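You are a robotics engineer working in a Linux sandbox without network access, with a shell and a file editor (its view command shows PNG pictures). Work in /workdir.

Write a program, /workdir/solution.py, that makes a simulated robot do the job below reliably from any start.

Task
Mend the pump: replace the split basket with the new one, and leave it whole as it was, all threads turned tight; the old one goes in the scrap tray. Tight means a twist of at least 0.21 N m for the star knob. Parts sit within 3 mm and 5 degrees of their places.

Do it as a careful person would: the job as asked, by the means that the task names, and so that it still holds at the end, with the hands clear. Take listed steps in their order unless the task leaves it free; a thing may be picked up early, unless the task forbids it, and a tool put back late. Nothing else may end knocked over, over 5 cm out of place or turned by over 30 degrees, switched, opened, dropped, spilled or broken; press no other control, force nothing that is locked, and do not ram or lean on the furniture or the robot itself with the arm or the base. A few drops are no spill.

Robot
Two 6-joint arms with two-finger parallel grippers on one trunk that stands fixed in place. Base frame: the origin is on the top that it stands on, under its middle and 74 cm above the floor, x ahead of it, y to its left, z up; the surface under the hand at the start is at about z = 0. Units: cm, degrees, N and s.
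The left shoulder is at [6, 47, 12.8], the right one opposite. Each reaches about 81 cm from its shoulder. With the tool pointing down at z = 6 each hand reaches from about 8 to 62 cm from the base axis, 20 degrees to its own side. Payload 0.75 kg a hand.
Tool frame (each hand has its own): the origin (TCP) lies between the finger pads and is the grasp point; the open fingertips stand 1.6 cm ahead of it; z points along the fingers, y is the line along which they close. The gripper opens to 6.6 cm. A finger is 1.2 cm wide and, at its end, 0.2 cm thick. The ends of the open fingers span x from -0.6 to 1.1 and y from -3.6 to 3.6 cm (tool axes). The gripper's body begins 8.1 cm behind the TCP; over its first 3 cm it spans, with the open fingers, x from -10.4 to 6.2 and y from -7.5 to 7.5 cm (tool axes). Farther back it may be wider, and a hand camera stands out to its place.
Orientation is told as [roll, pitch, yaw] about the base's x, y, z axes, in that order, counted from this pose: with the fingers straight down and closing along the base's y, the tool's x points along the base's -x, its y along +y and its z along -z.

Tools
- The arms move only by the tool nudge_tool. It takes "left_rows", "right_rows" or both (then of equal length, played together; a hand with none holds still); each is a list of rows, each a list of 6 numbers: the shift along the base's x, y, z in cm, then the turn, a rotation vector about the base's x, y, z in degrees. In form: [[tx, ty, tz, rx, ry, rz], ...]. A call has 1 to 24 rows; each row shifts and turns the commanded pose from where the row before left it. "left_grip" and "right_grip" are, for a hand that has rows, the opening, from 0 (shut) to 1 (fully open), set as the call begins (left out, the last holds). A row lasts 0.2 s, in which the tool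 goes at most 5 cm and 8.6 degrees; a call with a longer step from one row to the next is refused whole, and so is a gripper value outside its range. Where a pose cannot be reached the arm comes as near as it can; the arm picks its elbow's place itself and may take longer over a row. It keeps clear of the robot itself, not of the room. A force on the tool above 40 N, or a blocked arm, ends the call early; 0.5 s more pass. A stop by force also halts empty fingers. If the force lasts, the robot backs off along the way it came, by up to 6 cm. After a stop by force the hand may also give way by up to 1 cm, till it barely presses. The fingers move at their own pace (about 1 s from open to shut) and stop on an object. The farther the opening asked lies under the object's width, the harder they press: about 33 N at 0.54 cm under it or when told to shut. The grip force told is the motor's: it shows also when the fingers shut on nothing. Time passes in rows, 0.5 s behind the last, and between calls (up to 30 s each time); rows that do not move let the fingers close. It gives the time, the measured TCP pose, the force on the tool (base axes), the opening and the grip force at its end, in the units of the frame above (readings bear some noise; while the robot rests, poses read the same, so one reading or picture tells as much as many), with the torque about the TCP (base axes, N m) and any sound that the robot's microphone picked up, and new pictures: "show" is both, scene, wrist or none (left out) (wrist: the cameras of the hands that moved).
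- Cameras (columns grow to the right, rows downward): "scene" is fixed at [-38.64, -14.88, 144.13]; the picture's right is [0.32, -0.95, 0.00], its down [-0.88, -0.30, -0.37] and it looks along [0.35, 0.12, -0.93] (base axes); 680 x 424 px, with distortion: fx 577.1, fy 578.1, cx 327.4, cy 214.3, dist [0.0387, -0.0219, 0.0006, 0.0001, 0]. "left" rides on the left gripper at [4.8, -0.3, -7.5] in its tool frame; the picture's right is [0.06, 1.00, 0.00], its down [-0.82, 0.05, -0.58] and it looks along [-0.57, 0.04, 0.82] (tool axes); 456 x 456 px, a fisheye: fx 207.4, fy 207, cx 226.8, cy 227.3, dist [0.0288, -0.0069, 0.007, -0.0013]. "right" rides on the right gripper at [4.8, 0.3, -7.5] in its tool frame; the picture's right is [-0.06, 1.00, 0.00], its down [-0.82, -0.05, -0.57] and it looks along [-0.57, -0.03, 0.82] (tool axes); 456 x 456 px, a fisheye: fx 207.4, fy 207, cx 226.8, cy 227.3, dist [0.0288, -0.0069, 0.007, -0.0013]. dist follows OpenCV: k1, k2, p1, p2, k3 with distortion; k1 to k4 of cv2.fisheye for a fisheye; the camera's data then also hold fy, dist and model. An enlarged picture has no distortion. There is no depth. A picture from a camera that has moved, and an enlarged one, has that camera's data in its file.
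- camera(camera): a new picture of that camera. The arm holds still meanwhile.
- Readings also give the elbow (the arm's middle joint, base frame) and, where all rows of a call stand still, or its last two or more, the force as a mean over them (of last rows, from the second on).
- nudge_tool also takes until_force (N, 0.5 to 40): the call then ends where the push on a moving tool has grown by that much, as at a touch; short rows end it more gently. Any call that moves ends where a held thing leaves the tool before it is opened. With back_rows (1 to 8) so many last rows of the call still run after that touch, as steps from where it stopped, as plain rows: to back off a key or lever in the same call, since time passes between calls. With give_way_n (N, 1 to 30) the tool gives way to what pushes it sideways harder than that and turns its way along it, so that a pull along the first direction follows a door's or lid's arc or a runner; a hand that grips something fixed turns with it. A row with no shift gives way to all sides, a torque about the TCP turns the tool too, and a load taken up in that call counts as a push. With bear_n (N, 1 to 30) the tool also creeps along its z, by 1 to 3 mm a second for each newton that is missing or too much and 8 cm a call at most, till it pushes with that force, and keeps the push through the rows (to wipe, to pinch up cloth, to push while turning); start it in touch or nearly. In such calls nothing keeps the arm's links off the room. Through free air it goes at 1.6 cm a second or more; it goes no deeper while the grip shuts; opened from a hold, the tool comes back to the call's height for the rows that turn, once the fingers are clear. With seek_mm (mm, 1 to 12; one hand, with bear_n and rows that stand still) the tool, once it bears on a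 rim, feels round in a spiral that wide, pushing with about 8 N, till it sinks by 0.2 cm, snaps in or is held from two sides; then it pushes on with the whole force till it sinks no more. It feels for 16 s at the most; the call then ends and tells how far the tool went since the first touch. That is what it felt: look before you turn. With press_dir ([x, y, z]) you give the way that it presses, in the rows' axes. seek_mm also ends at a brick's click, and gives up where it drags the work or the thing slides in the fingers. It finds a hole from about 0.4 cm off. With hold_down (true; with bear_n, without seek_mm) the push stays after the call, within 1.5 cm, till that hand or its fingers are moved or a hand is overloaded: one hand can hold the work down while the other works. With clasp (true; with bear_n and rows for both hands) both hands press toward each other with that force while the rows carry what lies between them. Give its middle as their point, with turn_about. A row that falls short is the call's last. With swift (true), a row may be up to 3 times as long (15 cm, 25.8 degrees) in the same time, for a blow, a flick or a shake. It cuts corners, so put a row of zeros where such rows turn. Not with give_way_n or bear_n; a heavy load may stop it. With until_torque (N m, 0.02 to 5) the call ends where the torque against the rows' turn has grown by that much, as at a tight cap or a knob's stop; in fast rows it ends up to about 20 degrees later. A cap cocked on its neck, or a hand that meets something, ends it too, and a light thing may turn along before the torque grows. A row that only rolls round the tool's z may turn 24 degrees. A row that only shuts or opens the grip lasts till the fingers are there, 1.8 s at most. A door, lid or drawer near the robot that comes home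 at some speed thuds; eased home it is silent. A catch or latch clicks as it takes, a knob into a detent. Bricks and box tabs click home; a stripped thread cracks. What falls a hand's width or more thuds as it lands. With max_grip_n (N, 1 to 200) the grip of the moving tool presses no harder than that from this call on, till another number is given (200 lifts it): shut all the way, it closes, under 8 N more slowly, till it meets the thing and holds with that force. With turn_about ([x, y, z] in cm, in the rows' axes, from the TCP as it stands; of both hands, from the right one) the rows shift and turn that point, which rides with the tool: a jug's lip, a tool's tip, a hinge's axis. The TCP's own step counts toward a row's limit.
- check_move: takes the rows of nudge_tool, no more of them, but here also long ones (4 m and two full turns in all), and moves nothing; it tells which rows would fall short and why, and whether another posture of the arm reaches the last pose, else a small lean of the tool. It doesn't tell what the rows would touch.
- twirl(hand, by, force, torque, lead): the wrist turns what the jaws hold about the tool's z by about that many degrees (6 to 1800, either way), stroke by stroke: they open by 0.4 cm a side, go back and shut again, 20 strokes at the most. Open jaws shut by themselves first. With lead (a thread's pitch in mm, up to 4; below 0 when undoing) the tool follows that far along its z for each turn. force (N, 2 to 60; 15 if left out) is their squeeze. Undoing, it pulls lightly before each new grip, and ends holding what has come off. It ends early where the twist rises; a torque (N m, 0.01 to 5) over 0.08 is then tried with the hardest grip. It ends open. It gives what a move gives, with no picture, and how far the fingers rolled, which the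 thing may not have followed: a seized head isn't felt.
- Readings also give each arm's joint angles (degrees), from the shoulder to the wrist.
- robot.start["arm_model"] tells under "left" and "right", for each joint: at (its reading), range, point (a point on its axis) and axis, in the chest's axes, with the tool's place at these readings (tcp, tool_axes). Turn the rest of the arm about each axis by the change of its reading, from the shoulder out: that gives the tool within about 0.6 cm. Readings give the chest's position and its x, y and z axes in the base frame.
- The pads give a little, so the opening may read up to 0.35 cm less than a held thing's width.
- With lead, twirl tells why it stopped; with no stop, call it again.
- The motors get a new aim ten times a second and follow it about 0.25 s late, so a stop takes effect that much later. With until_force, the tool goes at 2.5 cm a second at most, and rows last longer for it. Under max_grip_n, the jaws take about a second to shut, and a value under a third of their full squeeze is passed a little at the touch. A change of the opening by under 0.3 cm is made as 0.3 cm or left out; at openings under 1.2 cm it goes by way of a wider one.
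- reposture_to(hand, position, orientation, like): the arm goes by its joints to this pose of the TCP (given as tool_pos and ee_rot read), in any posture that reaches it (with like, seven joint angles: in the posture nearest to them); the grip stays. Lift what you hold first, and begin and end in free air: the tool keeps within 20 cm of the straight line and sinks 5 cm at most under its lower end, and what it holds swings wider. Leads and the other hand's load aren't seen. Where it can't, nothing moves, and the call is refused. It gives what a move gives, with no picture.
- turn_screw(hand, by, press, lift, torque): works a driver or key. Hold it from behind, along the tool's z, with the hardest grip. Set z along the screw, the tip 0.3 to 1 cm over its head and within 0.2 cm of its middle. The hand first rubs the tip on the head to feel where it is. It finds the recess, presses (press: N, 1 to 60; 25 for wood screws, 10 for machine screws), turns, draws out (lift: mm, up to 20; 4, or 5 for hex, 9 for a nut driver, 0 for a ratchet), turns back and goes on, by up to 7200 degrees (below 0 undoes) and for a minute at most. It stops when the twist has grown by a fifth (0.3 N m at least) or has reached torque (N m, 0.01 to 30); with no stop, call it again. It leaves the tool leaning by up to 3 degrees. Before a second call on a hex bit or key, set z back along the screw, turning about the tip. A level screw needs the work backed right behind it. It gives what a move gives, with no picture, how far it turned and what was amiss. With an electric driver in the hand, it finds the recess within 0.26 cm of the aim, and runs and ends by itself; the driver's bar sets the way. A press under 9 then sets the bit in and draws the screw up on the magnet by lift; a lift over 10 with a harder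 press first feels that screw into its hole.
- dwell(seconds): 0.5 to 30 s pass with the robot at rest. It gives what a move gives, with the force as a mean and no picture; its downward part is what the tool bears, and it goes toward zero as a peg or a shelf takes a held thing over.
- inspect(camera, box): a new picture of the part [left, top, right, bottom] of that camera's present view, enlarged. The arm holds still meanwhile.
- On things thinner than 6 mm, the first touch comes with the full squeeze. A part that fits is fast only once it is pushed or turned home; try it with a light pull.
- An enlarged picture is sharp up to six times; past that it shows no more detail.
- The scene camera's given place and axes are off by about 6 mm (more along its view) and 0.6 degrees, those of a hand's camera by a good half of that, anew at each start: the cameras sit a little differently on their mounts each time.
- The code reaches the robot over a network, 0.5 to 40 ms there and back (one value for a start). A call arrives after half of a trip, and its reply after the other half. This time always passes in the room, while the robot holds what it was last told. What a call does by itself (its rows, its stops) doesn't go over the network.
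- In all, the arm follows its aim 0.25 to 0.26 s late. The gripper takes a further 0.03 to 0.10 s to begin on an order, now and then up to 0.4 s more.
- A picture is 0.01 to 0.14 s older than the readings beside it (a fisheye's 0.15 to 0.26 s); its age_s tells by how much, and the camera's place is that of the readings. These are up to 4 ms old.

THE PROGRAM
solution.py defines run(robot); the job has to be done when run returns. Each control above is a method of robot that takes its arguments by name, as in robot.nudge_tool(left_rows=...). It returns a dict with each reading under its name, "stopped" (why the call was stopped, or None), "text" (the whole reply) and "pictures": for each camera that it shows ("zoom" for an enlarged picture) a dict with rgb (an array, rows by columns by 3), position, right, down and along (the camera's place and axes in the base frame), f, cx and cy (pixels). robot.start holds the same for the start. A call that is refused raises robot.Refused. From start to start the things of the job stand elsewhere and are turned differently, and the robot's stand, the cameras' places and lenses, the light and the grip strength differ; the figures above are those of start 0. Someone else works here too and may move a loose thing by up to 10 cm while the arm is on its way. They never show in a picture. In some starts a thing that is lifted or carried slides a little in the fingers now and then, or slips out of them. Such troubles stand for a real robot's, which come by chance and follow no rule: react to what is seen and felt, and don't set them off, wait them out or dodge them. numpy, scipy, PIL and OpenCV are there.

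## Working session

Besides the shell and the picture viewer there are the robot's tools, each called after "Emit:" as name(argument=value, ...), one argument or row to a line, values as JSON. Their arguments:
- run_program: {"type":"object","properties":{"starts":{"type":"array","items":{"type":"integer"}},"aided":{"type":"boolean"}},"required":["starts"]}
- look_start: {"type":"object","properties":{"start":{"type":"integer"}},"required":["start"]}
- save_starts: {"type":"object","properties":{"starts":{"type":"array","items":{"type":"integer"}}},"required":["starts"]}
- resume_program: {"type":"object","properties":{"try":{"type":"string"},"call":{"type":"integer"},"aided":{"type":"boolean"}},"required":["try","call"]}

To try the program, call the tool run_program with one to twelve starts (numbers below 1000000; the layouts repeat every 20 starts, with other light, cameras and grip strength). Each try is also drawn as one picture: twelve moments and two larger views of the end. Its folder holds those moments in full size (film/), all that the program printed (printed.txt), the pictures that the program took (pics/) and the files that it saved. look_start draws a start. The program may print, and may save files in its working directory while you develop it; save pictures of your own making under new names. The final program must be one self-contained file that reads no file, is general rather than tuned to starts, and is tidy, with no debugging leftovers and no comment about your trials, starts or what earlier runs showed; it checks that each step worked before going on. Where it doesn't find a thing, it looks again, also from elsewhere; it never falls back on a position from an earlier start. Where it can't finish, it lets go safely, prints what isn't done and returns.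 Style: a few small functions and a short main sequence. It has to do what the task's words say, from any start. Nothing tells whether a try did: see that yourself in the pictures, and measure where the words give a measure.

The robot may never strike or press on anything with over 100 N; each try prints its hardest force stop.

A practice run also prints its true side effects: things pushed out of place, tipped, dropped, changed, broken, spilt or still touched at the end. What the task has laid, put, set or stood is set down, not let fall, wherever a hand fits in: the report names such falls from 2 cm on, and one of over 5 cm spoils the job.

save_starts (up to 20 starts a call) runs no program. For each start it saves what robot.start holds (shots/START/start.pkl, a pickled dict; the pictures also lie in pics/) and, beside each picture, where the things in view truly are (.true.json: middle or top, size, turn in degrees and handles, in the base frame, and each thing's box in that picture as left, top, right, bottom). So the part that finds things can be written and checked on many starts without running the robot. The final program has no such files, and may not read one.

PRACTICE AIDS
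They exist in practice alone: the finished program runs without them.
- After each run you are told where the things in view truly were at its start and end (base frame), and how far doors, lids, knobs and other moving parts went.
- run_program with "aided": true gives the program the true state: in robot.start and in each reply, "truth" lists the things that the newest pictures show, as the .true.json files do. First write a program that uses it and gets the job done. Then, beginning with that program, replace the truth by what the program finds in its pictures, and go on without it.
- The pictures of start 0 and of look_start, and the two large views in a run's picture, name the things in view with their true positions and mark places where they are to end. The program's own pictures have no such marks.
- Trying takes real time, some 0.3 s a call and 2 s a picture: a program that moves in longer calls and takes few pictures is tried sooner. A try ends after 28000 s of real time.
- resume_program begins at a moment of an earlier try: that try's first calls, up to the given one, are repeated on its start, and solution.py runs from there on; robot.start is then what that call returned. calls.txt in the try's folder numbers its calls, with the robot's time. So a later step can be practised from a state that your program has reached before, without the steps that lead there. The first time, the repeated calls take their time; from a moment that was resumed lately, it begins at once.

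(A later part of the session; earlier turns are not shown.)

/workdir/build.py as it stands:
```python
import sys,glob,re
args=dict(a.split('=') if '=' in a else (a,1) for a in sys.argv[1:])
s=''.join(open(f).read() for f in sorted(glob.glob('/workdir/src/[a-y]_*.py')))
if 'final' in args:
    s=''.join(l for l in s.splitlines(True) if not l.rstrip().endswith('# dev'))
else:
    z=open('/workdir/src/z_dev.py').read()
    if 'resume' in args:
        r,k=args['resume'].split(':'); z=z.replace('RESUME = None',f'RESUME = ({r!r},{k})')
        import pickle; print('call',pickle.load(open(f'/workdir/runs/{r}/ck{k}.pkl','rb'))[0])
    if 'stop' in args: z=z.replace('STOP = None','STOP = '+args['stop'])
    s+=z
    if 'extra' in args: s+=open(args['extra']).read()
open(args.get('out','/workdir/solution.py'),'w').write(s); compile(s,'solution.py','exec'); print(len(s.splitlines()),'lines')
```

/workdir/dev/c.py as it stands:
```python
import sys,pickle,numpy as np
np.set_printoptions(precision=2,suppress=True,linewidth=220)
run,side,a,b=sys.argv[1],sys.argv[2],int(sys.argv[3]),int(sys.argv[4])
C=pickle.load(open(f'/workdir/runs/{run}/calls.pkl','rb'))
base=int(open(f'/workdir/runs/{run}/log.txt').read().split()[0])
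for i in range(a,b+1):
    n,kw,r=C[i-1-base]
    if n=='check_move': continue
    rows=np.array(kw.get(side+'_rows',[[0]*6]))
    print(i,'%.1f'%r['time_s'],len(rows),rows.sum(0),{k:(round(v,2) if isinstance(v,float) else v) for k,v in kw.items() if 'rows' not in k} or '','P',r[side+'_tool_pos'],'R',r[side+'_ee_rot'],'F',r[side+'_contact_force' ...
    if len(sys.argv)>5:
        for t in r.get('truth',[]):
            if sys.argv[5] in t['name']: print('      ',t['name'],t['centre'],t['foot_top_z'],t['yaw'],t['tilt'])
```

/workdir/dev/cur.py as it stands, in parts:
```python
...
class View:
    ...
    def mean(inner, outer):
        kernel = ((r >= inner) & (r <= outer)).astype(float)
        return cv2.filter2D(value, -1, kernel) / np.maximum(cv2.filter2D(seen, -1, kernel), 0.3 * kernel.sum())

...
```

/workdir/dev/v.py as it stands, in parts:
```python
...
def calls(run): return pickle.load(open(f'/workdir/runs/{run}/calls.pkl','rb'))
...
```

```bash
cd /workdir; python3 dev/c.py 023_start0 left 444 451 "star" | cut -c1-200; python3 dev/v.py 2 1 - 023_start0:48r,49r; sed -n 420,445p runs/023_start7/log.txt | cut -c1-200;  python3 dev/c.py 023_start7 left 475 487 "star" | cut -c1-200
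```

```text
444 511.3 1 [0 0 0 0 0 0]  P [24.19, 37.85, 31.8] R [0.1, -0.2, -2.2] F [0.6, 0.4, 0.2] M [0.04, 0.04, -0.07] w 3.83 
       star knob [12.6, 27.1, 1.8] [0.0, 3.6] -150.0 0
       star knob [27.0, -24.2, 1.8] [0.0, 3.6] -30.0 0
445 515.2 1 [0 0 0 0 0 0]  P [24.19, 37.84, 31.8] R [0.2, -0.2, -2.2] F [-0.1, 1.5, 0.7] M [-0.03, -0.04, -0.04] w 3.83 
       star knob [12.6, 27.1, 1.8] [0.0, 3.6] -150.0 0
       star knob [27.0, -24.2, 1.8] [0.0, 3.6] -30.0 0
446 516.0 1 [0 0 0 0 0 0]  P [24.19, 37.84, 31.8] R [0.2, -0.2, -2.2] F [0.1, 1.3, -0.2] M [0.0, 0.01, -0.1] w 3.83 
       star knob [12.6, 27.1, 1.8] [0.0, 3.6] -150.0 0
       star knob [27.0, -24.2, 1.8] [0.0, 3.6] -30.0 0
448 518.3 9 [-11.85 -10.88  -7.34  -0.31  -0.55 -59.84] {'left_grip': 0.76} P [12.32, 27.15, 24.51] R [-0.3, -0.9, -61.5] F [1.0, 0.0, 3.3] M [0.1, 0.0, 0.12] w 5.04 
       star knob [12.6, 27.1, 1.8] [0.0, 3.6] -150.0 0
       star knob [27.0, -24.2, 1.8] [0.0, 3.6] -30.0 0
449 520.0 6 [  0.04  -0.2  -15.23   1.41   0.38   0.07] {'left_grip': 0.76} P [12.27, 26.94, 9.33] R [-0.1, 0.4, -62.0] F [1.3, -0.4, 3.2] M [0.06, 0.04, -0.09] w 5.04 
       star knob [14.1, 29.7, 2.2] [0.1, 4.4] 154.0 89
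       star knob [27.0, -24.2, 1.8] [0.0, 3.6] -30.0 0
450 520.8 1 [0. 0. 0. 0. 0. 0.] {'show': 'wrist'} P [12.3, 26.96, 9.27] R [-0.1, 0.5, -62.0] F [1.7, 0.0, 3.6] M [0.1, 0.04, -0.09] w 5.04 
       star knob [14.2, 35.4, 1.5] [-0.7, 3.7] 121.0 90
       star knob [27.0, -24.2, 1.8] [0.0, 3.6] -30.0 0
451 522.8 7 [-0.01  0.02 16.1  -1.68 -0.53 -0.03] {'left_grip': 1.0} P [12.27, 26.94, 24.87] R [-0.2, 0.0, -62.0] F [-0.2, 0.3, -4.3] M [-0.12, 0.0, -0.02] w 6.6 
       star knob [14.2, 35.4, 1.5] [-0.7, 3.7] 121.0 90
       star knob [27.0, -24.2, 1.8] [0.0, 3.6] -30.0 0
 474 559.9       measure left left star knob -> (14.51 10.21 18.27 y-1 t0.5) 0.72 pic51 d [-0.1  -0.02  0.13  0.05  0.25 -0.3 ]
 474 559.9       see_load -> True off [ 0.14 -0.01 -0.29 -0.33  0.93  0.55]
 474 559.9          TRUE star knob [15.8, 10.9, 20.1] foot 18.2 yaw 90.0 tilt 1
 476 561.9       settle ->  e [ 0.02  0.06 -0.13  0.13 -0.03 -0.34]
 477 562.6       see_pump -> True q0.80 pic52 tool (0.16 6.86 18.18 y0 t1.0)
 477 562.6       measure left left star knob -> (14.77 10.15 14.72 y-2 t0.2) 0.70 pic52 d [-0.06 -0.01  0.05  0.11  0.09 -0.17]
 477 562.6       see_load -> True off [ 0.19 -0.02 -0.34 -0.44  1.02  0.71]
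 477 562.6          TRUE star knob [16.1, 10.8, 16.4] foot 14.6 yaw 90.0 tilt 1
 477 562.6       settle ->  e [-0.04  0.04 -0.08  0.23  0.03 -0.45]
 479 564.5       shift -> 0.14 
 479 564.5       sink -> 0.80 e [ 0.05  0.03  0.94 -0.21 -0.33  0.13] F [-0.6, 6.2, -3.9]
 479 564.5          TRUE star knob [16.2, 10.8, 16.5] foot 14.7 yaw 91.0 tilt 1
 480 575.0       !! stopped stopped in row 1 (left hand): it sank and bears again, or is held from two sides; the commanded pose is now the measured one
 481 576.1     let_go ->  
 481 576.1        TRUE star knob [17.1, 9.8, 15.1] foot 13.3 yaw 91.0 tilt 0
 481 576.1     screw_on left left star knob
 483 577.8       roll ->  by 0 q6 82 M 0.02
 485 579.2       settle ->  e [ 0.01  0.    0.14  0.28 -0.03 -0.28]
 486 580.5       !! heard: thud
 486 580.5       FAILED close_on the fingers did not close on the left star knob
 486 580.5       FAILED screw_on the fingers did not close on the left star knob
 486 580.5     FAILED install the fingers did not close on the left star knob
 488 583.3   take left left star knob
 488 583.3     approach left left star knob (-0.00 0.00 3.80 y0 t0.0)
 489 583.3       handy -> (14.81 10.09 13.30 y179 t0.0) 
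 493 591.9       see_pump -> True q0.66 pic53 tool (0.00 6.41 20.69 y179 t0.4)
475 561.2 2 [ 0.57 -0.09 -4.15  0.99 -0.52 -0.  ]  P [15.85, 9.88, 18.11] R [-2.5, -3.4, 4.8] F [-0.8, -2.4, 4.5] M [0.1, 0.08, 0.03] w 2.8 
       star knob [16.0, 10.9, 16.6] [14.7, 18.4] 90.0 1
       star knob [9.4, -23.3, 1.8] [0.0, 3.6] 1.0 0
476 561.9 1 [ 0.18 -0.47  0.52 -0.34 -0.28  0.56]  P [15.98, 9.79, 17.98] R [-2.0, -3.6, 4.8] F [-1.3, 8.3, -3.5] M [-0.1, 0.02, -0.12] w 2.8 
       star knob [16.1, 10.8, 16.4] [14.6, 18.3] 90.0 1
       star knob [9.4, -23.3, 1.8] [0.0, 3.6] 1.0 0
477 562.6 1 [0. 0. 0. 0. 0. 0.] {'show': 'wrist'} P [15.98, 9.78, 17.98] R [-2.0, -3.6, 4.8] F [-2.3, 8.3, -4.3] M [-0.11, 0.0, -0.09] w 2.8 
       star knob [16.1, 10.8, 16.4] [14.6, 18.3] 90.0 1
       star knob [9.4, -23.3, 1.8] [0.0, 3.6] 1.0 0
478 563.8 1 [ 0.02  0.3  -1.    0.46  0.15  0.49]  P [16.07, 9.7, 17.97] R [-2.7, -3.9, 5.4] F [-0.3, -3.6, 12.2] M [0.27, 0.2, -0.08] w 2.8 
       star knob [16.2, 10.7, 16.4] [14.6, 18.3] 91.0 1
       star knob [9.4, -23.3, 1.8] [0.0, 3.6] 1.0 0
479 564.5 1 [ 0.05 -0.2   1.52 -1.71 -0.41  0.04]  P [16.07, 9.76, 18.11] R [-2.5, -3.9, 5.4] F [-0.6, 6.2, -3.9] M [-0.11, 0.04, -0.11] w 2.8 
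       star knob [16.2, 10.8, 16.5] [14.7, 18.4] 91.0 1
       star knob [9.4, -23.3, 1.8] [0.0, 3.6] 1.0 0
480 575.0 1 [0. 0. 0. 0. 0. 0.] {'bear_n': 8, 'seek_mm': 4} P [16.9, 8.88, 16.69] R [-4.0, -3.9, 6.0] F [1.0, -1.7, 0.2] M [0.11, -0.04, -0.02] w 2.8 STOP
       star knob [17.0, 9.8, 15.1] [13.3, 17.0] 91.0 2
       star knob [9.4, -23.3, 1.8] [0.0, 3.6] 1.0 0
481 576.1 1 [0. 0. 0. 0. 0. 0.] {'left_grip': 0.76} P [16.88, 8.79, 16.7] R [-4.3, -3.9, 6.0] F [2.3, -6.0, 1.5] M [0.09, 0.08, -0.01] w 5.01 
       star knob [17.1, 9.8, 15.1] [13.3, 16.9] 91.0 0
       star knob [9.4, -23.3, 1.8] [0.0, 3.6] 1.0 0
482 577.0 1 [0. 0. 0. 0. 0. 0.] {'left_grip': 0.7} P [16.86, 8.81, 16.69] R [-4.3, -3.9, 6.0] F [1.0, -2.7, 1.1] M [-0.08, -0.06, 0.01] w 4.62 
       star knob [17.1, 9.8, 15.1] [13.3, 16.9] 91.0 0
       star knob [9.4, -23.3, 1.8] [0.0, 3.6] 1.0 0
483 577.8 1 [0. 0. 0. 0. 0. 0.]  P [16.86, 8.81, 16.69] R [-4.3, -3.9, 6.0] F [0.4, -3.1, -0.8] M [-0.09, -0.08, 0.02] w 4.62 
       star knob [17.1, 9.8, 15.1] [13.3, 16.9] 91.0 0
       star knob [9.4, -23.3, 1.8] [0.0, 3.6] 1.0 0
484 578.5 1 [-1.2   0.76  1.39  1.6   1.43 -1.03]  P [15.94, 9.85, 17.25] R [-1.5, -2.8, 5.3] F [-0.4, 0.2, -5.0] M [-0.01, -0.05, 0.06] w 4.62 
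       star knob [17.0, 9.9, 15.2] [13.2, 17.1] 85.0 5
       star knob [9.4, -23.3, 1.8] [0.0, 3.6] 1.0 0
485 579.2 1 [-0.12 -0.12  0.23 -0.2   0.15 -0.04]  P [15.83, 9.73, 17.62] R [-1.4, -2.7, 5.0] F [0.8, 1.8, -4.4] M [-0.09, -0.06, 0.0] w 4.62 
       star knob [16.9, 9.8, 15.1] [13.3, 17.0] 81.0 2
       star knob [9.4, -23.3, 1.8] [0.0, 3.6] 1.0 0
486 580.5 1 [0. 0. 0. 0. 0. 0.] {'left_grip': 0.0} P [15.66, 9.73, 17.74] R [-1.6, -2.3, 5.0] F [0.5, 0.6, -4.2] M [-0.04, -0.03, 0.0] w 0.0 
       star knob [19.5, 15.7, 1.3] [-1.3, 3.9] -110.0 73
       star knob [9.4, -23.3, 1.8] [0.0, 3.6] 1.0 0
487 582.0 1 [0. 0. 0. 0. 0. 0.] {'left_grip': 0.76} P [15.63, 9.7, 17.78] R [-1.6, -2.2, 5.0] F [-0.5, 0.8, -4.0] M [-0.06, -0.11, -0.04] w 4.96 
       star knob [19.5, 15.7, 1.3] [-1.3, 3.9] -110.0 73
       star knob [9.4, -23.3, 1.8] [0.0, 3.6] 1.0 0
```

View /workdir/pics/m.png

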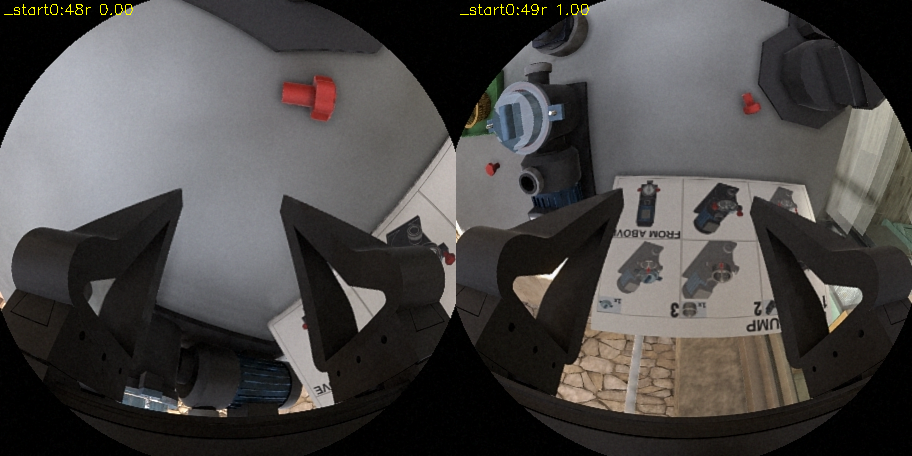

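```bash
cd /workdir; cat > dev/moved.py <<'E'
import pickle,glob,sys,numpy as np
for run in sorted(glob.glob('/workdir/runs/'+sys.argv[1]+'*')):
    try: C=pickle.load(open(f'{run}/calls.pkl','rb'))
    except Exception: continue
    last={}; out=[]
    for i,(n,kw,r) in enumerate(C):
        if not r.get('truth'): continue
        for t in r['truth']:
            c=np.array(t['centre']); name=t['name']
            if name=='star knob':
                ks=[k for k in last if k.startswith('star')]
                if len(ks)<2 and all(np.linalg.norm(last[k]-c)>5 for k in ks): name+=str(len(ks))
                else:
                    name='star knob'+('0' if (last['star knob0'][1]>last.get('star knob1',[0,-99])[1])==(c[1]>np.mean([last[k][1] for k in ks]) ) else '1') if len(ks)==2 else ks[0]
            if name in last:
                d=np.linalg.norm(c-last[name])
                held=any(np.linalg.norm(np.array(r[s+'_tool_pos'])-c)<6 and r[s+'_grasp_force']>5 for s in('left','right'))
                if d>0.8 and not held: out.append(f"   {i+1} t{r['time_s']:.0f} {name} {last[name]} -> {c} tilt {t['tilt']} yaw {t['yaw']}")
            last[name]=c
    print(run.split('/')[-1],len(C)); print('\n'.join(out[:8]))
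E
python3 dev/moved.py 02; sed -n 278,300p runs/023_start4/log.txt | cut -c1-200; cat runs/023_start0/printed.txt
```

```text
 330 403.3        TRUE strainer lid [-4.5, 25.6, 2.7] foot 0.1 yaw 151.0 tilt 0
 331 404.4     let_go ->  
 331 404.4        TRUE strainer lid [-4.5, 25.7, 2.6] foot 0.0 yaw 151.0 tilt 0
 332 405.4     shift -> 4.82 
 333 406.1     measure left lid -> (-5.18 25.21 0.16 y-120 t0.0) 0.89 pic27 d [-0.1   0.02 -0.05 -0.09  0.42  0.02]
 333 406.1 === STEP 4 scrap the split basket
 336 412.8 transfer right split basket
 336 412.8   take right split basket
 336 412.8     approach right split basket (2.46 0.00 6.77 y0 t20.0)
 337 412.8       handy -> (26.05 3.56 6.70 y75 t0.0) 
 340 418.4       see_pump -> True q0.89 pic28 tool (0.02 0.04 17.64 y75 t19.5)
 340 418.4       measure right split basket -> (26.11 3.54 6.74 y75 t0.3) 0.58 pic28 d [ 0.   -0.02  0.04 -0.31 -0.08  0.  ]
 340 418.4       find split basket
 361 455.4         FAILED find the split basket is not to be found
 361 455.4       FAILED approach the split basket is not to be found
 361 455.4     FAILED take the split basket is not to be found
 363 457.4   take right split basket
 363 457.4     approach right split basket (2.46 0.00 6.77 y0 t20.0)
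 364 457.4       handy -> (26.09 3.54 6.70 y75 t0.0) 
 367 462.8       see_pump -> True q0.90 pic35 tool (-0.01 -0.15 17.48 y75 t19.4)
 367 462.8       measure right split basket -> (26.10 3.52 6.74 y75 t0.5) 0.60 pic35 d [-0.   -0.02  0.04 -0.46  0.04  0.  ]
 367 462.8        TRUE split basket [26.0, 4.0, 10.7] foot 6.7 yaw -90.0 tilt 0
 368 463.7     settle ->  e [ 0.02 -0.04  0.08 -0.04  0.1  -0.28]
Trouble: the left hand was stopped: stopped in row 1 (left hand): the force on the tool passed its limit at 40 N (the readings are from after the stop); the commanded pose is now the measured one.
Trouble: the left hand cannot get at the left star knob's place.
Trouble: the left hand cannot get at the left star knob's place.
Trouble: the left hand cannot get at the left star knob's place.
Trouble: the left hand cannot get at the left star knob's place.
Trouble: the left hand cannot get at the left star knob's place.
Stopped: the left star knob could not be moved. Not done: fit the left star knob, fit the right star knob.
t 538 cpu 17 calls 466 pics 50Traceback (most recent call last):
  File "/workdir/dev/moved.py", line 9, in <module>
    c=np.array(t['centre']); name=t['name']
               ~^^^^^^^^^^
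KeyError: 'centre'
```

```bash
cd /workdir; sed -i "s/            c=np.array(t\['centre'\]); name=t\['name'\]/            if 'centre' not in t: continue\n            c=np.array(t['centre']); name=t['name']/" dev/moved.py; python3 dev/moved.py 02; python3 dev/moved.py 01 | tail -40; python3 dev/v.py 2 1.5 - 023_start4:28,28r
```

```text
020_start0 51

020_start16 44

020_start5 44

020_start9 48
Traceback (most recent call last):
  File "/workdir/dev/moved.py", line 18, in <module>
    held=any(np.linalg.norm(np.array(r[s+'_tool_pos'])-c)<6 and r[s+'_grasp_force']>5 for s in('left','right'))
  File "/workdir/dev/moved.py", line 18, in <genexpr>
    held=any(np.linalg.norm(np.array(r[s+'_tool_pos'])-c)<6 and r[s+'_grasp_force']>5 for s in('left','right'))
                                     ~^^^^^^^^^^^^^^^
KeyError: 'left_tool_pos'
Traceback (most recent call last):
  File "/workdir/dev/moved.py", line 18, in <module>
    held=any(np.linalg.norm(np.array(r[s+'_tool_pos'])-c)<6 and r[s+'_grasp_force']>5 for s in('left','right'))
  File "/workdir/dev/moved.py", line 18, in <genexpr>
    held=any(np.linalg.norm(np.array(r[s+'_tool_pos'])-c)<6 and r[s+'_grasp_force']>5 for s in('left','right'))
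                                     ~^^^^^^^^^^^^^^^
KeyError: 'left_tool_pos'
```

View /workdir/pics/m.png

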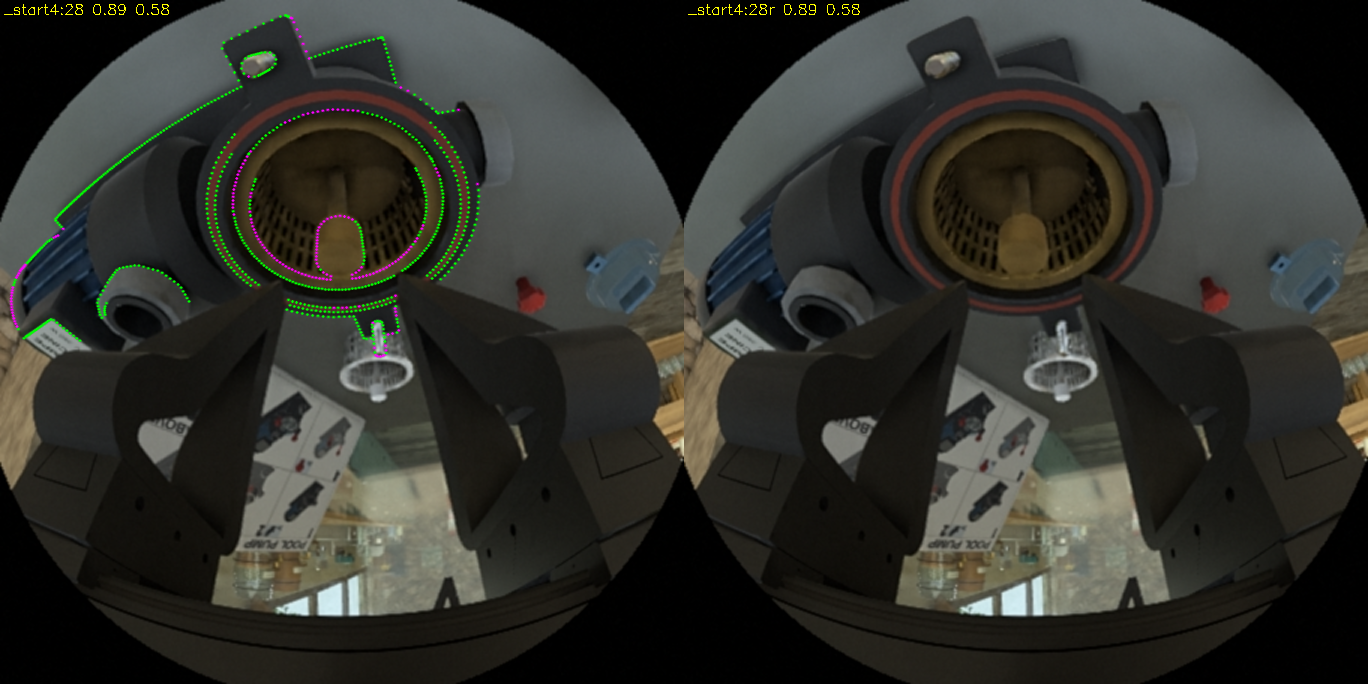

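```bash
cd /workdir; sed -i "s/        if not r.get('truth'): continue/        if not r.get('truth') or 'left_tool_pos' not in r: continue/" dev/moved.py; python3 dev/moved.py 02; python3 dev/moved.py 01 | grep -B1 "^  " | tail -40; python3 - <<'E'
import pickle
C=pickle.load(open('/workdir/runs/023_start0/calls.pkl','rb'))
print(C[448][2]['text'][:1500]); print(C[448][2]['truth'])
E
```

```text
020_start0 51

020_start16 44

020_start5 44

020_start9 48

021_start1 659
   574 t715 star knob0 [15.7 -7.7 22. ] -> [16.   5.8 15.1] tilt 0 yaw 71.0
   575 t716 star knob0 [16.1 -7.8 19.6] -> [16.   5.8 15.1] tilt 0 yaw 71.0
   576 t717 star knob0 [16.1 -7.8 19.6] -> [16.   5.8 15.1] tilt 0 yaw 71.0
021_start5 31

021_start9 485
   252 t324 star knob0 [21.3 23.7 22.8] -> [10.8 24.2  1.8] tilt 0 yaw -58.0
   253 t325 star knob0 [21.1 24.   6.6] -> [10.8 24.2  1.8] tilt 0 yaw -58.0
   254 t326 star knob0 [21.1 24.   6.6] -> [10.8 24.2  1.8] tilt 0 yaw -58.0
   255 t327 star knob0 [21.4 23.6  2.9] -> [10.8 24.2  1.8] tilt 0 yaw -58.0
   256 t328 star knob0 [21.4 23.5  2.6] -> [10.8 24.2  1.8] tilt 0 yaw -58.0
   257 t328 star knob0 [21.5 23.4  2.5] -> [10.8 24.2  1.8] tilt 0 yaw -58.0
   258 t329 star knob0 [21.4 23.5  2.5] -> [10.8 24.2  1.8] tilt 0 yaw -58.0
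   258 t329 star knob0 [10.8 24.2  1.8] -> [21.4 23.5  1.8] tilt 1 yaw -59.0
022_start1 302

022_start12 251
   248 t285 star knob0 [26.1 16.  15.7] -> [ 4.9 14.8  1.7] tilt 88 yaw 92.0
022_start5 27

023_start0 466
   449 t520 star knob0 [12.6 27.1  1.8] -> [14.1 29.7  2.2] tilt 89 yaw 154.0
   450 t521 star knob0 [14.1 29.7  2.2] -> [14.2 35.4  1.5] tilt 90 yaw 121.0
023_start10 681
   575 t703 star knob0 [26.4 -2.7 21.8] -> [26.  10.8 15.1] tilt 0 yaw 134.0
   576 t704 star knob0 [26.  -2.7 19.6] -> [26.  10.8 15.1] tilt 0 yaw 134.0
   577 t705 star knob0 [26.  -2.8 19.5] -> [26.  10.8 15.1] tilt 0 yaw 134.0
   578 t706 star knob0 [25.9 -2.8 16.7] -> [26.  10.8 15.1] tilt 0 yaw 134.0
   579 t706 star knob0 [26.  -2.8 16.6] -> [26.  10.8 15.1] tilt 0 yaw 134.0
   580 t707 star knob0 [26.  -2.8 16.6] -> [26.  10.8 15.1] tilt 0 yaw 134.0
   581 t708 star knob0 [26.  -2.9 16.2] -> [26.  10.8 15.1] tilt 0 yaw 134.0
   582 t709 star knob0 [26.  -2.9 15.8] -> [26.  10.8 15.1] tilt 0 yaw 134.0
023_start11 656
   554 t680 star knob0 [21.  -7.7 22.3] -> [21.   5.7 15.1] tilt 0 yaw 59.0
   555 t681 star knob0 [21.2 -7.8 19.8] -> [21.   5.7 15.1] tilt 0 yaw 59.0
   556 t682 star knob0 [21.2 -7.9 19.7] -> [21.   5.7 15.1] tilt 0 yaw 59.0
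   557 t683 star knob0 [21.2 -8.  16.8] -> [21.   5.7 15.1] tilt 0 yaw 59.0
   558 t683 star knob0 [21.  -7.9 16.8] -> [21.   5.7 15.1] tilt 0 yaw 59.0
   559 t684 star knob0 [21.  -7.9 16.8] -> [21.   5.7 15.1] tilt 0 yaw 59.0
   560 t685 star knob0 [21.1 -7.8 16.7] -> [21.   5.7 15.1] tilt 0 yaw 59.0
   561 t686 star knob0 [21.1 -7.9 16.6] -> [21.   5.7 15.1] tilt 0 yaw 59.0
023_start2 42

023_start3 668
   568 t693 star knob0 [26.  -2.7 22. ] -> [26.  10.8 15.1] tilt 0 yaw 133.0
   569 t693 star knob0 [26.2 -2.8 19.5] -> [26.  10.8 15.1] tilt 0 yaw 133.0
   570 t694 star knob0 [26.2 -2.8 19.5] -> [26.  10.8 15.1] tilt 0 yaw 133.0
   571 t695 star knob0 [26.  -3.  16.6] -> [26.  10.8 15.1] tilt 0 yaw 133.0
   572 t696 star knob0 [26.  -2.9 16.7] -> [26.  10.8 15.1] tilt 0 yaw 133.0
   573 t697 star knob0 [25.9 -2.8 16.9] -> [26.  10.8 15.1] tilt 0 yaw 133.0
   574 t697 star knob0 [26.2 -2.7 16.8] -> [26.  10.8 15.1] tilt 0 yaw 133.0
   575 t698 star knob0 [26.2 -3.  16.4] -> [26.  10.8 15.1] tilt 0 yaw 133.0
023_start4 698
   601 t746 star knob0 [25.8 -2.6 21.1] -> [26.  10.8 15.1] tilt 0 yaw 135.0
   602 t747 star knob0 [26.2 -2.7 19.5] -> [26.  10.8 15.1] tilt 0 yaw 135.0
   603 t748 star knob0 [26.2 -2.8 19.4] -> [26.  10.8 15.1] tilt 0 yaw 135.0
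   604 t749 star knob0 [26.  -2.9 16.7] -> [26.  10.8 15.1] tilt 0 yaw 135.0
   605 t750 star knob0 [26.  -3.  16.9] -> [26.  10.8 15.1] tilt 0 yaw 135.0
   606 t750 star knob0 [26.1 -2.8 16.6] -> [26.  10.8 15.1] tilt 0 yaw 135.0
   607 t751 star knob0 [26.1 -2.8 16.6] -> [26.  10.8 15.1] tilt 0 yaw 135.0
   608 t752 star knob0 [25.9 -2.6 16.6] -> [26.  10.8 15.1] tilt 0 yaw 135.0
023_start5 322

023_start6 636
   536 t669 star knob0 [21.  -7.7 21.6] -> [21.   5.8 15.1] tilt 0 yaw -120.0
   537 t669 star knob0 [21.  -7.9 19.5] -> [21.   5.8 15.1] tilt 0 yaw -120.0
   538 t670 star knob0 [21.  -7.9 19.4] -> [21.   5.8 15.1] tilt 0 yaw -120.0
   539 t671 star knob0 [20.9 -7.8 16.8] -> [21.   5.8 15.1] tilt 0 yaw -120.0
   540 t672 star knob0 [21.  -7.6 16.5] -> [21.   5.8 15.1] tilt 0 yaw -120.0
   541 t673 star knob0 [21.1 -7.6 16.5] -> [21.   5.8 15.1] tilt 0 yaw -120.0
   542 t674 star knob0 [20.9 -7.8 16.6] -> [21.   5.8 15.1] tilt 0 yaw -120.0
   543 t674 star knob0 [21.  -7.9 16.2] -> [21.   5.8 15.1] tilt 0 yaw -120.0
023_start7 555
   486 t580 star knob0 [16.9  9.8 15.1] -> [19.5 15.7  1.3] tilt 73 yaw -110.0
023_start8 732

013_start1 59
   25 t249 strainer lid [16.  -1.  14.4] -> [16.3 -0.2 14.6] tilt 2 yaw -93.0
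time_s: 520.0
left_tool_pos: [12.27, 26.94, 9.33]
left_ee_rot: [-0.1, 0.4, -62.0]
left_contact_force: [1.3, -0.4, 3.2]
left_moment: [0.06, 0.04, -0.09]
left_width: 5.04
left_grasp_force: 0.1
left_joint angles: [72.4, -21.7, 0.0, 138.6, 0.2, 63.5, 10.3]
left_elbow: [4.31, 52.3, 42.9]
right_tool_pos: [25.2, -37.67, 32.34]
right_ee_rot: [1.6, -3.5, -5.6]
right_contact_force: [-2.7, -2.3, -5.2]
right_moment: [0.06, 0.14, -0.09]
right_width: 3.52
right_grasp_force: 0.0
right_joint angles: [26.4, -26.9, 0.0, 97.4, -0.5, 105.7, 31.8]
right_elbow: [-1.41, -50.69, 42.3]
left joints allow a turn about the tool's z of: [180.0, -160.0]
chest position: [0.01, -0.01, 12.8]
chest axes: [[1.0, 0.0, 0.0], [0.0, 1.0, 0.0], [0.0, 0.0, 1.0]]
stops so far: 1, the hardest at 40 N
[{'name': 'new basket', 'centre': [16.1, -0.9, 10.7], 'size': [8.8, 8.8, 8.0], 'yaw': -154.0, 'tilt': 0, 'foot_top_z': [6.7, 14.7]}, {'name': 'strainer lid', 'centre': [16.0, -1.1, 14.4], 'size': [16.0, 11.4, 5.2], 'yaw': -90.0, 'tilt': 0, 'foot_top_z': [11.8, 17.0]}, {'name': 'star knob', 'centre': [14.1, 29.7, 2.2], 'size': [2.9, 3.4, 3.6], 'yaw': 154.0, 'tilt': 89, 'foot_top_z': [0.1, 4.4]}, {'name': 'star knob', 'centre': [27.0, -24.2, 1.8], 'size': [2.9, 3.4, 3.6], 'yaw': -30.0, 'tilt': 0, 'foot_top_z': [0.0, 3.6]}, {'name': 'split basket', 'centre': [10.8, -25.5, 4.4], 'size': [8.8, 8.8, 8.0], 'yaw': -91.0, 'tilt': 0, 'foot_top_z': [0.4, 8.4]}, {'name': 'poolpump scrap', 'top': [10.4, -25.5, 0.4], 'size': [16.4, 14.4], 'yaw': -95.0}, {'name': 'pool pump leaflet', 'centre': [39.7, 31.5, 13.3], 'size': [42.0, 19.3, 26.5], 'yaw': -88.0, 'tilt': 0, 'foot_top_z': [0.0, 26.5]}, {'name': 'pool pump', 'centre': [26.4, -1.0, 7.3], 'size': [16.0, 38.4, 14.6], 'yaw': -90.0, 'tilt': 0, 'foot_top_z': [0.0, 14.6]}, {'name':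 'scrap tray', 'centre': [10.4, -25.5, 1.4], 'size': [17.0, 15.0, 2.8], 'yaw': -95.0, 'tilt': 0, 'foot_top_z': [0.0, 2.8]}]
```

```bash
cd /workdir; cat > dev/moved.py <<'E'
import pickle,glob,sys,numpy as np
for run in sorted(glob.glob('/workdir/runs/'+sys.argv[1]+'*')):
    try: C=pickle.load(open(f'{run}/calls.pkl','rb'))
    except Exception: continue
    last={}; out=[]
    for i,(n,kw,r) in enumerate(C):
        if not r.get('truth') or 'left_tool_pos' not in r: continue
        for t in r['truth']:
            if 'centre' not in t: continue
            c=np.array(t['centre']); name=t['name']
            if name=='star knob':
                pump=[u for u in r['truth'] if u['name']=='pool pump']
                py=pump[0]['centre'][1] if pump else last.get('pool pump',[0,0])[1]
                name+=' L' if c[1]>py else ' R'
            if name in last:
                d=np.linalg.norm(c-last[name])
                held=any(np.linalg.norm(np.array(r[s+'_tool_pos'])-c)<7 and r[s+'_grasp_force']>5 for s in('left','right'))
                if d>0.8 and not held: out.append(f"   {i+1} t{r['time_s']:.0f} {name} {last[name]} -> {c} tilt {t['tilt']} yaw {t['yaw']}")
            last[name]=c
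    if out: print(run.split('/')[-1],len(C)); print('\n'.join(out[:6]))
E
python3 dev/moved.py 0; sed -n 330,402p runs/023_start8/log.txt | cut -c1-180
```

```text
013_start1 59
   25 t249 strainer lid [16.  -1.  14.4] -> [16.3 -0.2 14.6] tilt 2 yaw -93.0
021_start9 485
   252 t324 star knob L [21.3 23.7 22.8] -> [10.8 24.2  1.8] tilt 0 yaw -58.0
   253 t325 star knob L [21.1 24.   6.6] -> [10.8 24.2  1.8] tilt 0 yaw -58.0
   254 t326 star knob L [21.1 24.   6.6] -> [10.8 24.2  1.8] tilt 0 yaw -58.0
   255 t327 star knob L [21.4 23.6  2.9] -> [10.8 24.2  1.8] tilt 0 yaw -58.0
   256 t328 star knob L [21.4 23.5  2.6] -> [10.8 24.2  1.8] tilt 0 yaw -58.0
   257 t328 star knob L [21.5 23.4  2.5] -> [10.8 24.2  1.8] tilt 0 yaw -58.0
022_start12 251
   248 t285 star knob L [26.1 16.  15.7] -> [ 4.9 14.8  1.7] tilt 88 yaw 92.0
023_start0 466
   449 t520 star knob L [12.6 27.1  1.8] -> [14.1 29.7  2.2] tilt 89 yaw 154.0
   450 t521 star knob L [14.1 29.7  2.2] -> [14.2 35.4  1.5] tilt 90 yaw 121.0
023_start7 555
   486 t580 star knob L [16.9  9.8 15.1] -> [19.5 15.7  1.3] tilt 73 yaw -110.0
 370 448.3       measure left new basket -> (21.87 -6.14 17.48 y-76 t0.3) 0.75 pic35 d [-0.01  0.01 -0.01  0.18  0.06 -0.1 ]
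 370 448.3       see_load -> True off [ 0.04  0.   -0.03 -0.32 -1.26  0.26]
 370 448.3          TRUE new basket [21.1, -6.2, 21.4] foot 17.3 yaw -16.0 tilt 1
 374 452.0       settle ->  e [ 0.02  0.02  0.05 -0.06 -0.06  0.13]
 375 452.7       see_pump -> True q0.96 pic36 tool (0.15 -0.00 20.67 y-75 t18.9)
 375 452.7       measure left new basket -> (21.97 -5.95 13.50 y-75 t0.2) 0.77 pic36 d [-0.01 -0.    0.01  0.05 -0.   -0.05]
 375 452.7       see_load -> True off [ 0.05 -0.   -0.04 -0.35 -1.26  0.32]
 375 452.7          TRUE new basket [21.2, -6.0, 17.5] foot 13.3 yaw -15.0 tilt 1
 379 456.1       settle ->  e [ 0.08  0.03 -0.09 -0.12 -0.09  0.09]
 380 456.9       see_pump -> True q0.94 pic37 tool (0.12 -0.03 15.28 y-75 t18.9)
 380 456.9       measure left new basket -> (21.93 -5.98 8.10 y-75 t0.3) 0.82 pic37 d [ 0.02  0.01 -0.01  0.04 -0.2  -0.05]
 380 456.9       see_load -> True off [ 0.06 -0.   -0.04 -0.37 -1.46  0.38]
 380 456.9          TRUE new basket [21.1, -6.0, 12.1] foot 7.9 yaw -15.0 tilt 1
 382 458.5       settle ->  e [ 0.01 -0.04  0.04  0.04  0.15  0.12]
 386 461.5       shift -> -0.01 
 386 461.5       sink -> 0.87 e [-0.07  0.21  0.87  0.22 -0.09  0.08] F [-1.8, 6.5, -3.2]
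 386 461.5          TRUE new basket [21.1, -6.0, 11.6] foot 7.1 yaw -15.0 tilt 4
 386 461.5       FAILED lower_into_seat the new basket does not go into its seat
 386 461.5     FAILED install the new basket does not go into its seat
 387 462.8   install left
 387 462.8     lower_into_seat left
 388 462.8       handy -> (21.81 -5.98 6.70 y-75 t0.0) 
 390 464.4       see_pump -> True q0.96 pic38 tool (0.12 -0.09 23.84 y-75 t17.9)
 390 464.4       measure left new basket -> (22.11 -6.43 16.69 y-75 t3.6) 0.77 pic38 d [ 0.55  0.04  0.03  0.27 -4.27 -0.04]
 390 464.4       see_load -> True off [ 0.05  0.   -0.05 -0.6  -5.73  0.53]
 390 464.4          TRUE new basket [21.2, -6.3, 20.6] foot 16.2 yaw -15.0 tilt 4
 395 468.8       settle ->  e [ 0.04 -0.07  0.13  0.04 -0.19 -0.09]
 396 469.6       see_pump -> True q0.95 pic39 tool (0.08 -0.11 20.82 y-75 t14.4)
 396 469.6       measure left new basket -> (21.93 -6.14 13.65 y-75 t1.2) 0.85 pic39 d [ 0.08  0.   -0.01  0.03 -1.07  0.11]
 396 469.6       see_load -> True off [ 0.1   0.   -0.05 -0.66 -6.8   0.44]
 396 469.6          TRUE new basket [21.1, -6.1, 17.6] foot 13.6 yaw -15.0 tilt 0
 399 472.2       FAILED settle the left hand is held up
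 399 472.2       FAILED lower_into_seat the left hand is held up
 399 472.2     FAILED install the left hand is held up
 400 473.3   install left
 400 473.3     lower_into_seat left
 401 473.3       handy -> (21.82 -6.00 6.70 y-75 t0.0) 
 403 474.8       see_pump -> True q0.95 pic40 tool (-0.20 -0.28 24.18 y-75 t12.8)
 403 474.8       measure left new basket -> (21.56 -6.10 17.02 y-75 t0.6) 0.84 pic40 d [-0.01  0.01  0.01  0.1   0.19 -0.03]
 403 474.8       see_load -> True off [ 0.08 -0.   -0.06 -0.74 -6.62  0.49]
 403 474.8          TRUE new basket [20.8, -6.2, 21.0] foot 16.8 yaw -16.0 tilt 1
 407 478.1       settle ->  e [ 0.05  0.02  0.02 -0.19  0.01  0.16]
 408 478.9       see_pump -> True q0.94 pic41 tool (0.10 -0.05 20.59 y-75 t13.5)
 408 478.9       measure left new basket -> (21.88 -5.98 13.43 y-75 t0.3) 0.85 pic41 d [ 0.01  0.   -0.01  0.03 -0.2   0.05]
 408 478.9       see_load -> True off [ 0.1  -0.01 -0.06 -0.78 -6.82  0.45]
 408 478.9          TRUE new basket [21.1, -6.0, 17.4] foot 13.3 yaw -15.0 tilt 1
 411 481.5       settle ->  e [ 0.04  0.04 -0.06 -0.09 -0.12  0.01]
 412 482.2       see_pump -> True q0.93 pic42 tool (0.11 -0.05 15.29 y-75 t13.3)
 412 482.2       measure left new basket -> (21.86 -5.90 8.14 y-75 t0.8) 0.81 pic42 d [-0.06 -0.01  0.01 -0.04  0.91 -0.01]
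 412 482.2       see_load -> True off [ 0.04 -0.01 -0.06 -0.74 -5.91  0.45]
 412 482.2          TRUE new basket [21.1, -6.0, 12.1] foot 8.0 yaw -15.0 tilt 1
 412 482.2       settle ->  e [ 0.09  0.   -0.06  0.76  0.19 -0.01]
 417 486.1       shift -> 0.37 
 417 486.1       sink -> 0.22 e [-0.04 -0.04  0.59 -0.52 -0.09 -0.1 ] F [-1.2, 2.0, -4.9]
 417 486.1          TRUE new basket [21.0, -6.1, 11.2] foot 7.2 yaw -15.0 tilt 0
 417 486.1       FAILED lower_into_seat the new basket does not go into its seat
 417 486.1     FAILED install the new basket does not go into its seat
 418 487.4   install left
 418 487.4     lower_into_seat left
 419 487.4       handy -> (21.80 -5.99 6.70 y-75 t0.0) 
 421 488.9       see_pump -> True q0.94 pic43 tool (-0.00 0.04 24.39 y-75 t14.0)
 421 488.9       measure left new basket -> (21.80 -5.91 17.23 y-75 t0.4) 0.84 pic43 d [ 0.03  0.01 -0.01  0.1  -0.49 -0.06]
 421 488.9       see_load -> True off [ 0.08 -0.01 -0.06 -0.82 -6.4   0.54]
 421 488.9          TRUE new basket [21.0, -6.0, 21.2] foot 17.1 yaw -15.0 tilt 0
 425 492.3       settle ->  e [ 0.01 -0.01  0.08 -0.19  0.13 -0.07]
 426 493.0       see_pump -> True q0.95 pic44 tool (-0.00 -0.01 20.79 y-75 t13.6)
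 426 493.0       measure left new basket -> (21.76 -5.95 13.62 y-75 t0.5) 0.84 pic44 d [ 0.04 -0.   -0.01 -0.04 -0.48  0.09]
 426 493.0       see_load -> True off [ 0.1  -0.01 -0.06 -0.81 -6.88  0.45]
 426 493.0          TRUE new basket [21.0, -6.0, 17.6] foot 13.5 yaw -15.0 tilt 1
 430 496.6       FAILED settle the left hand is held up
 430 496.6       FAILED lower_into_seat the left hand is held up
 430 496.6     FAILED install the left hand is held up
 431 497.7   install left
```

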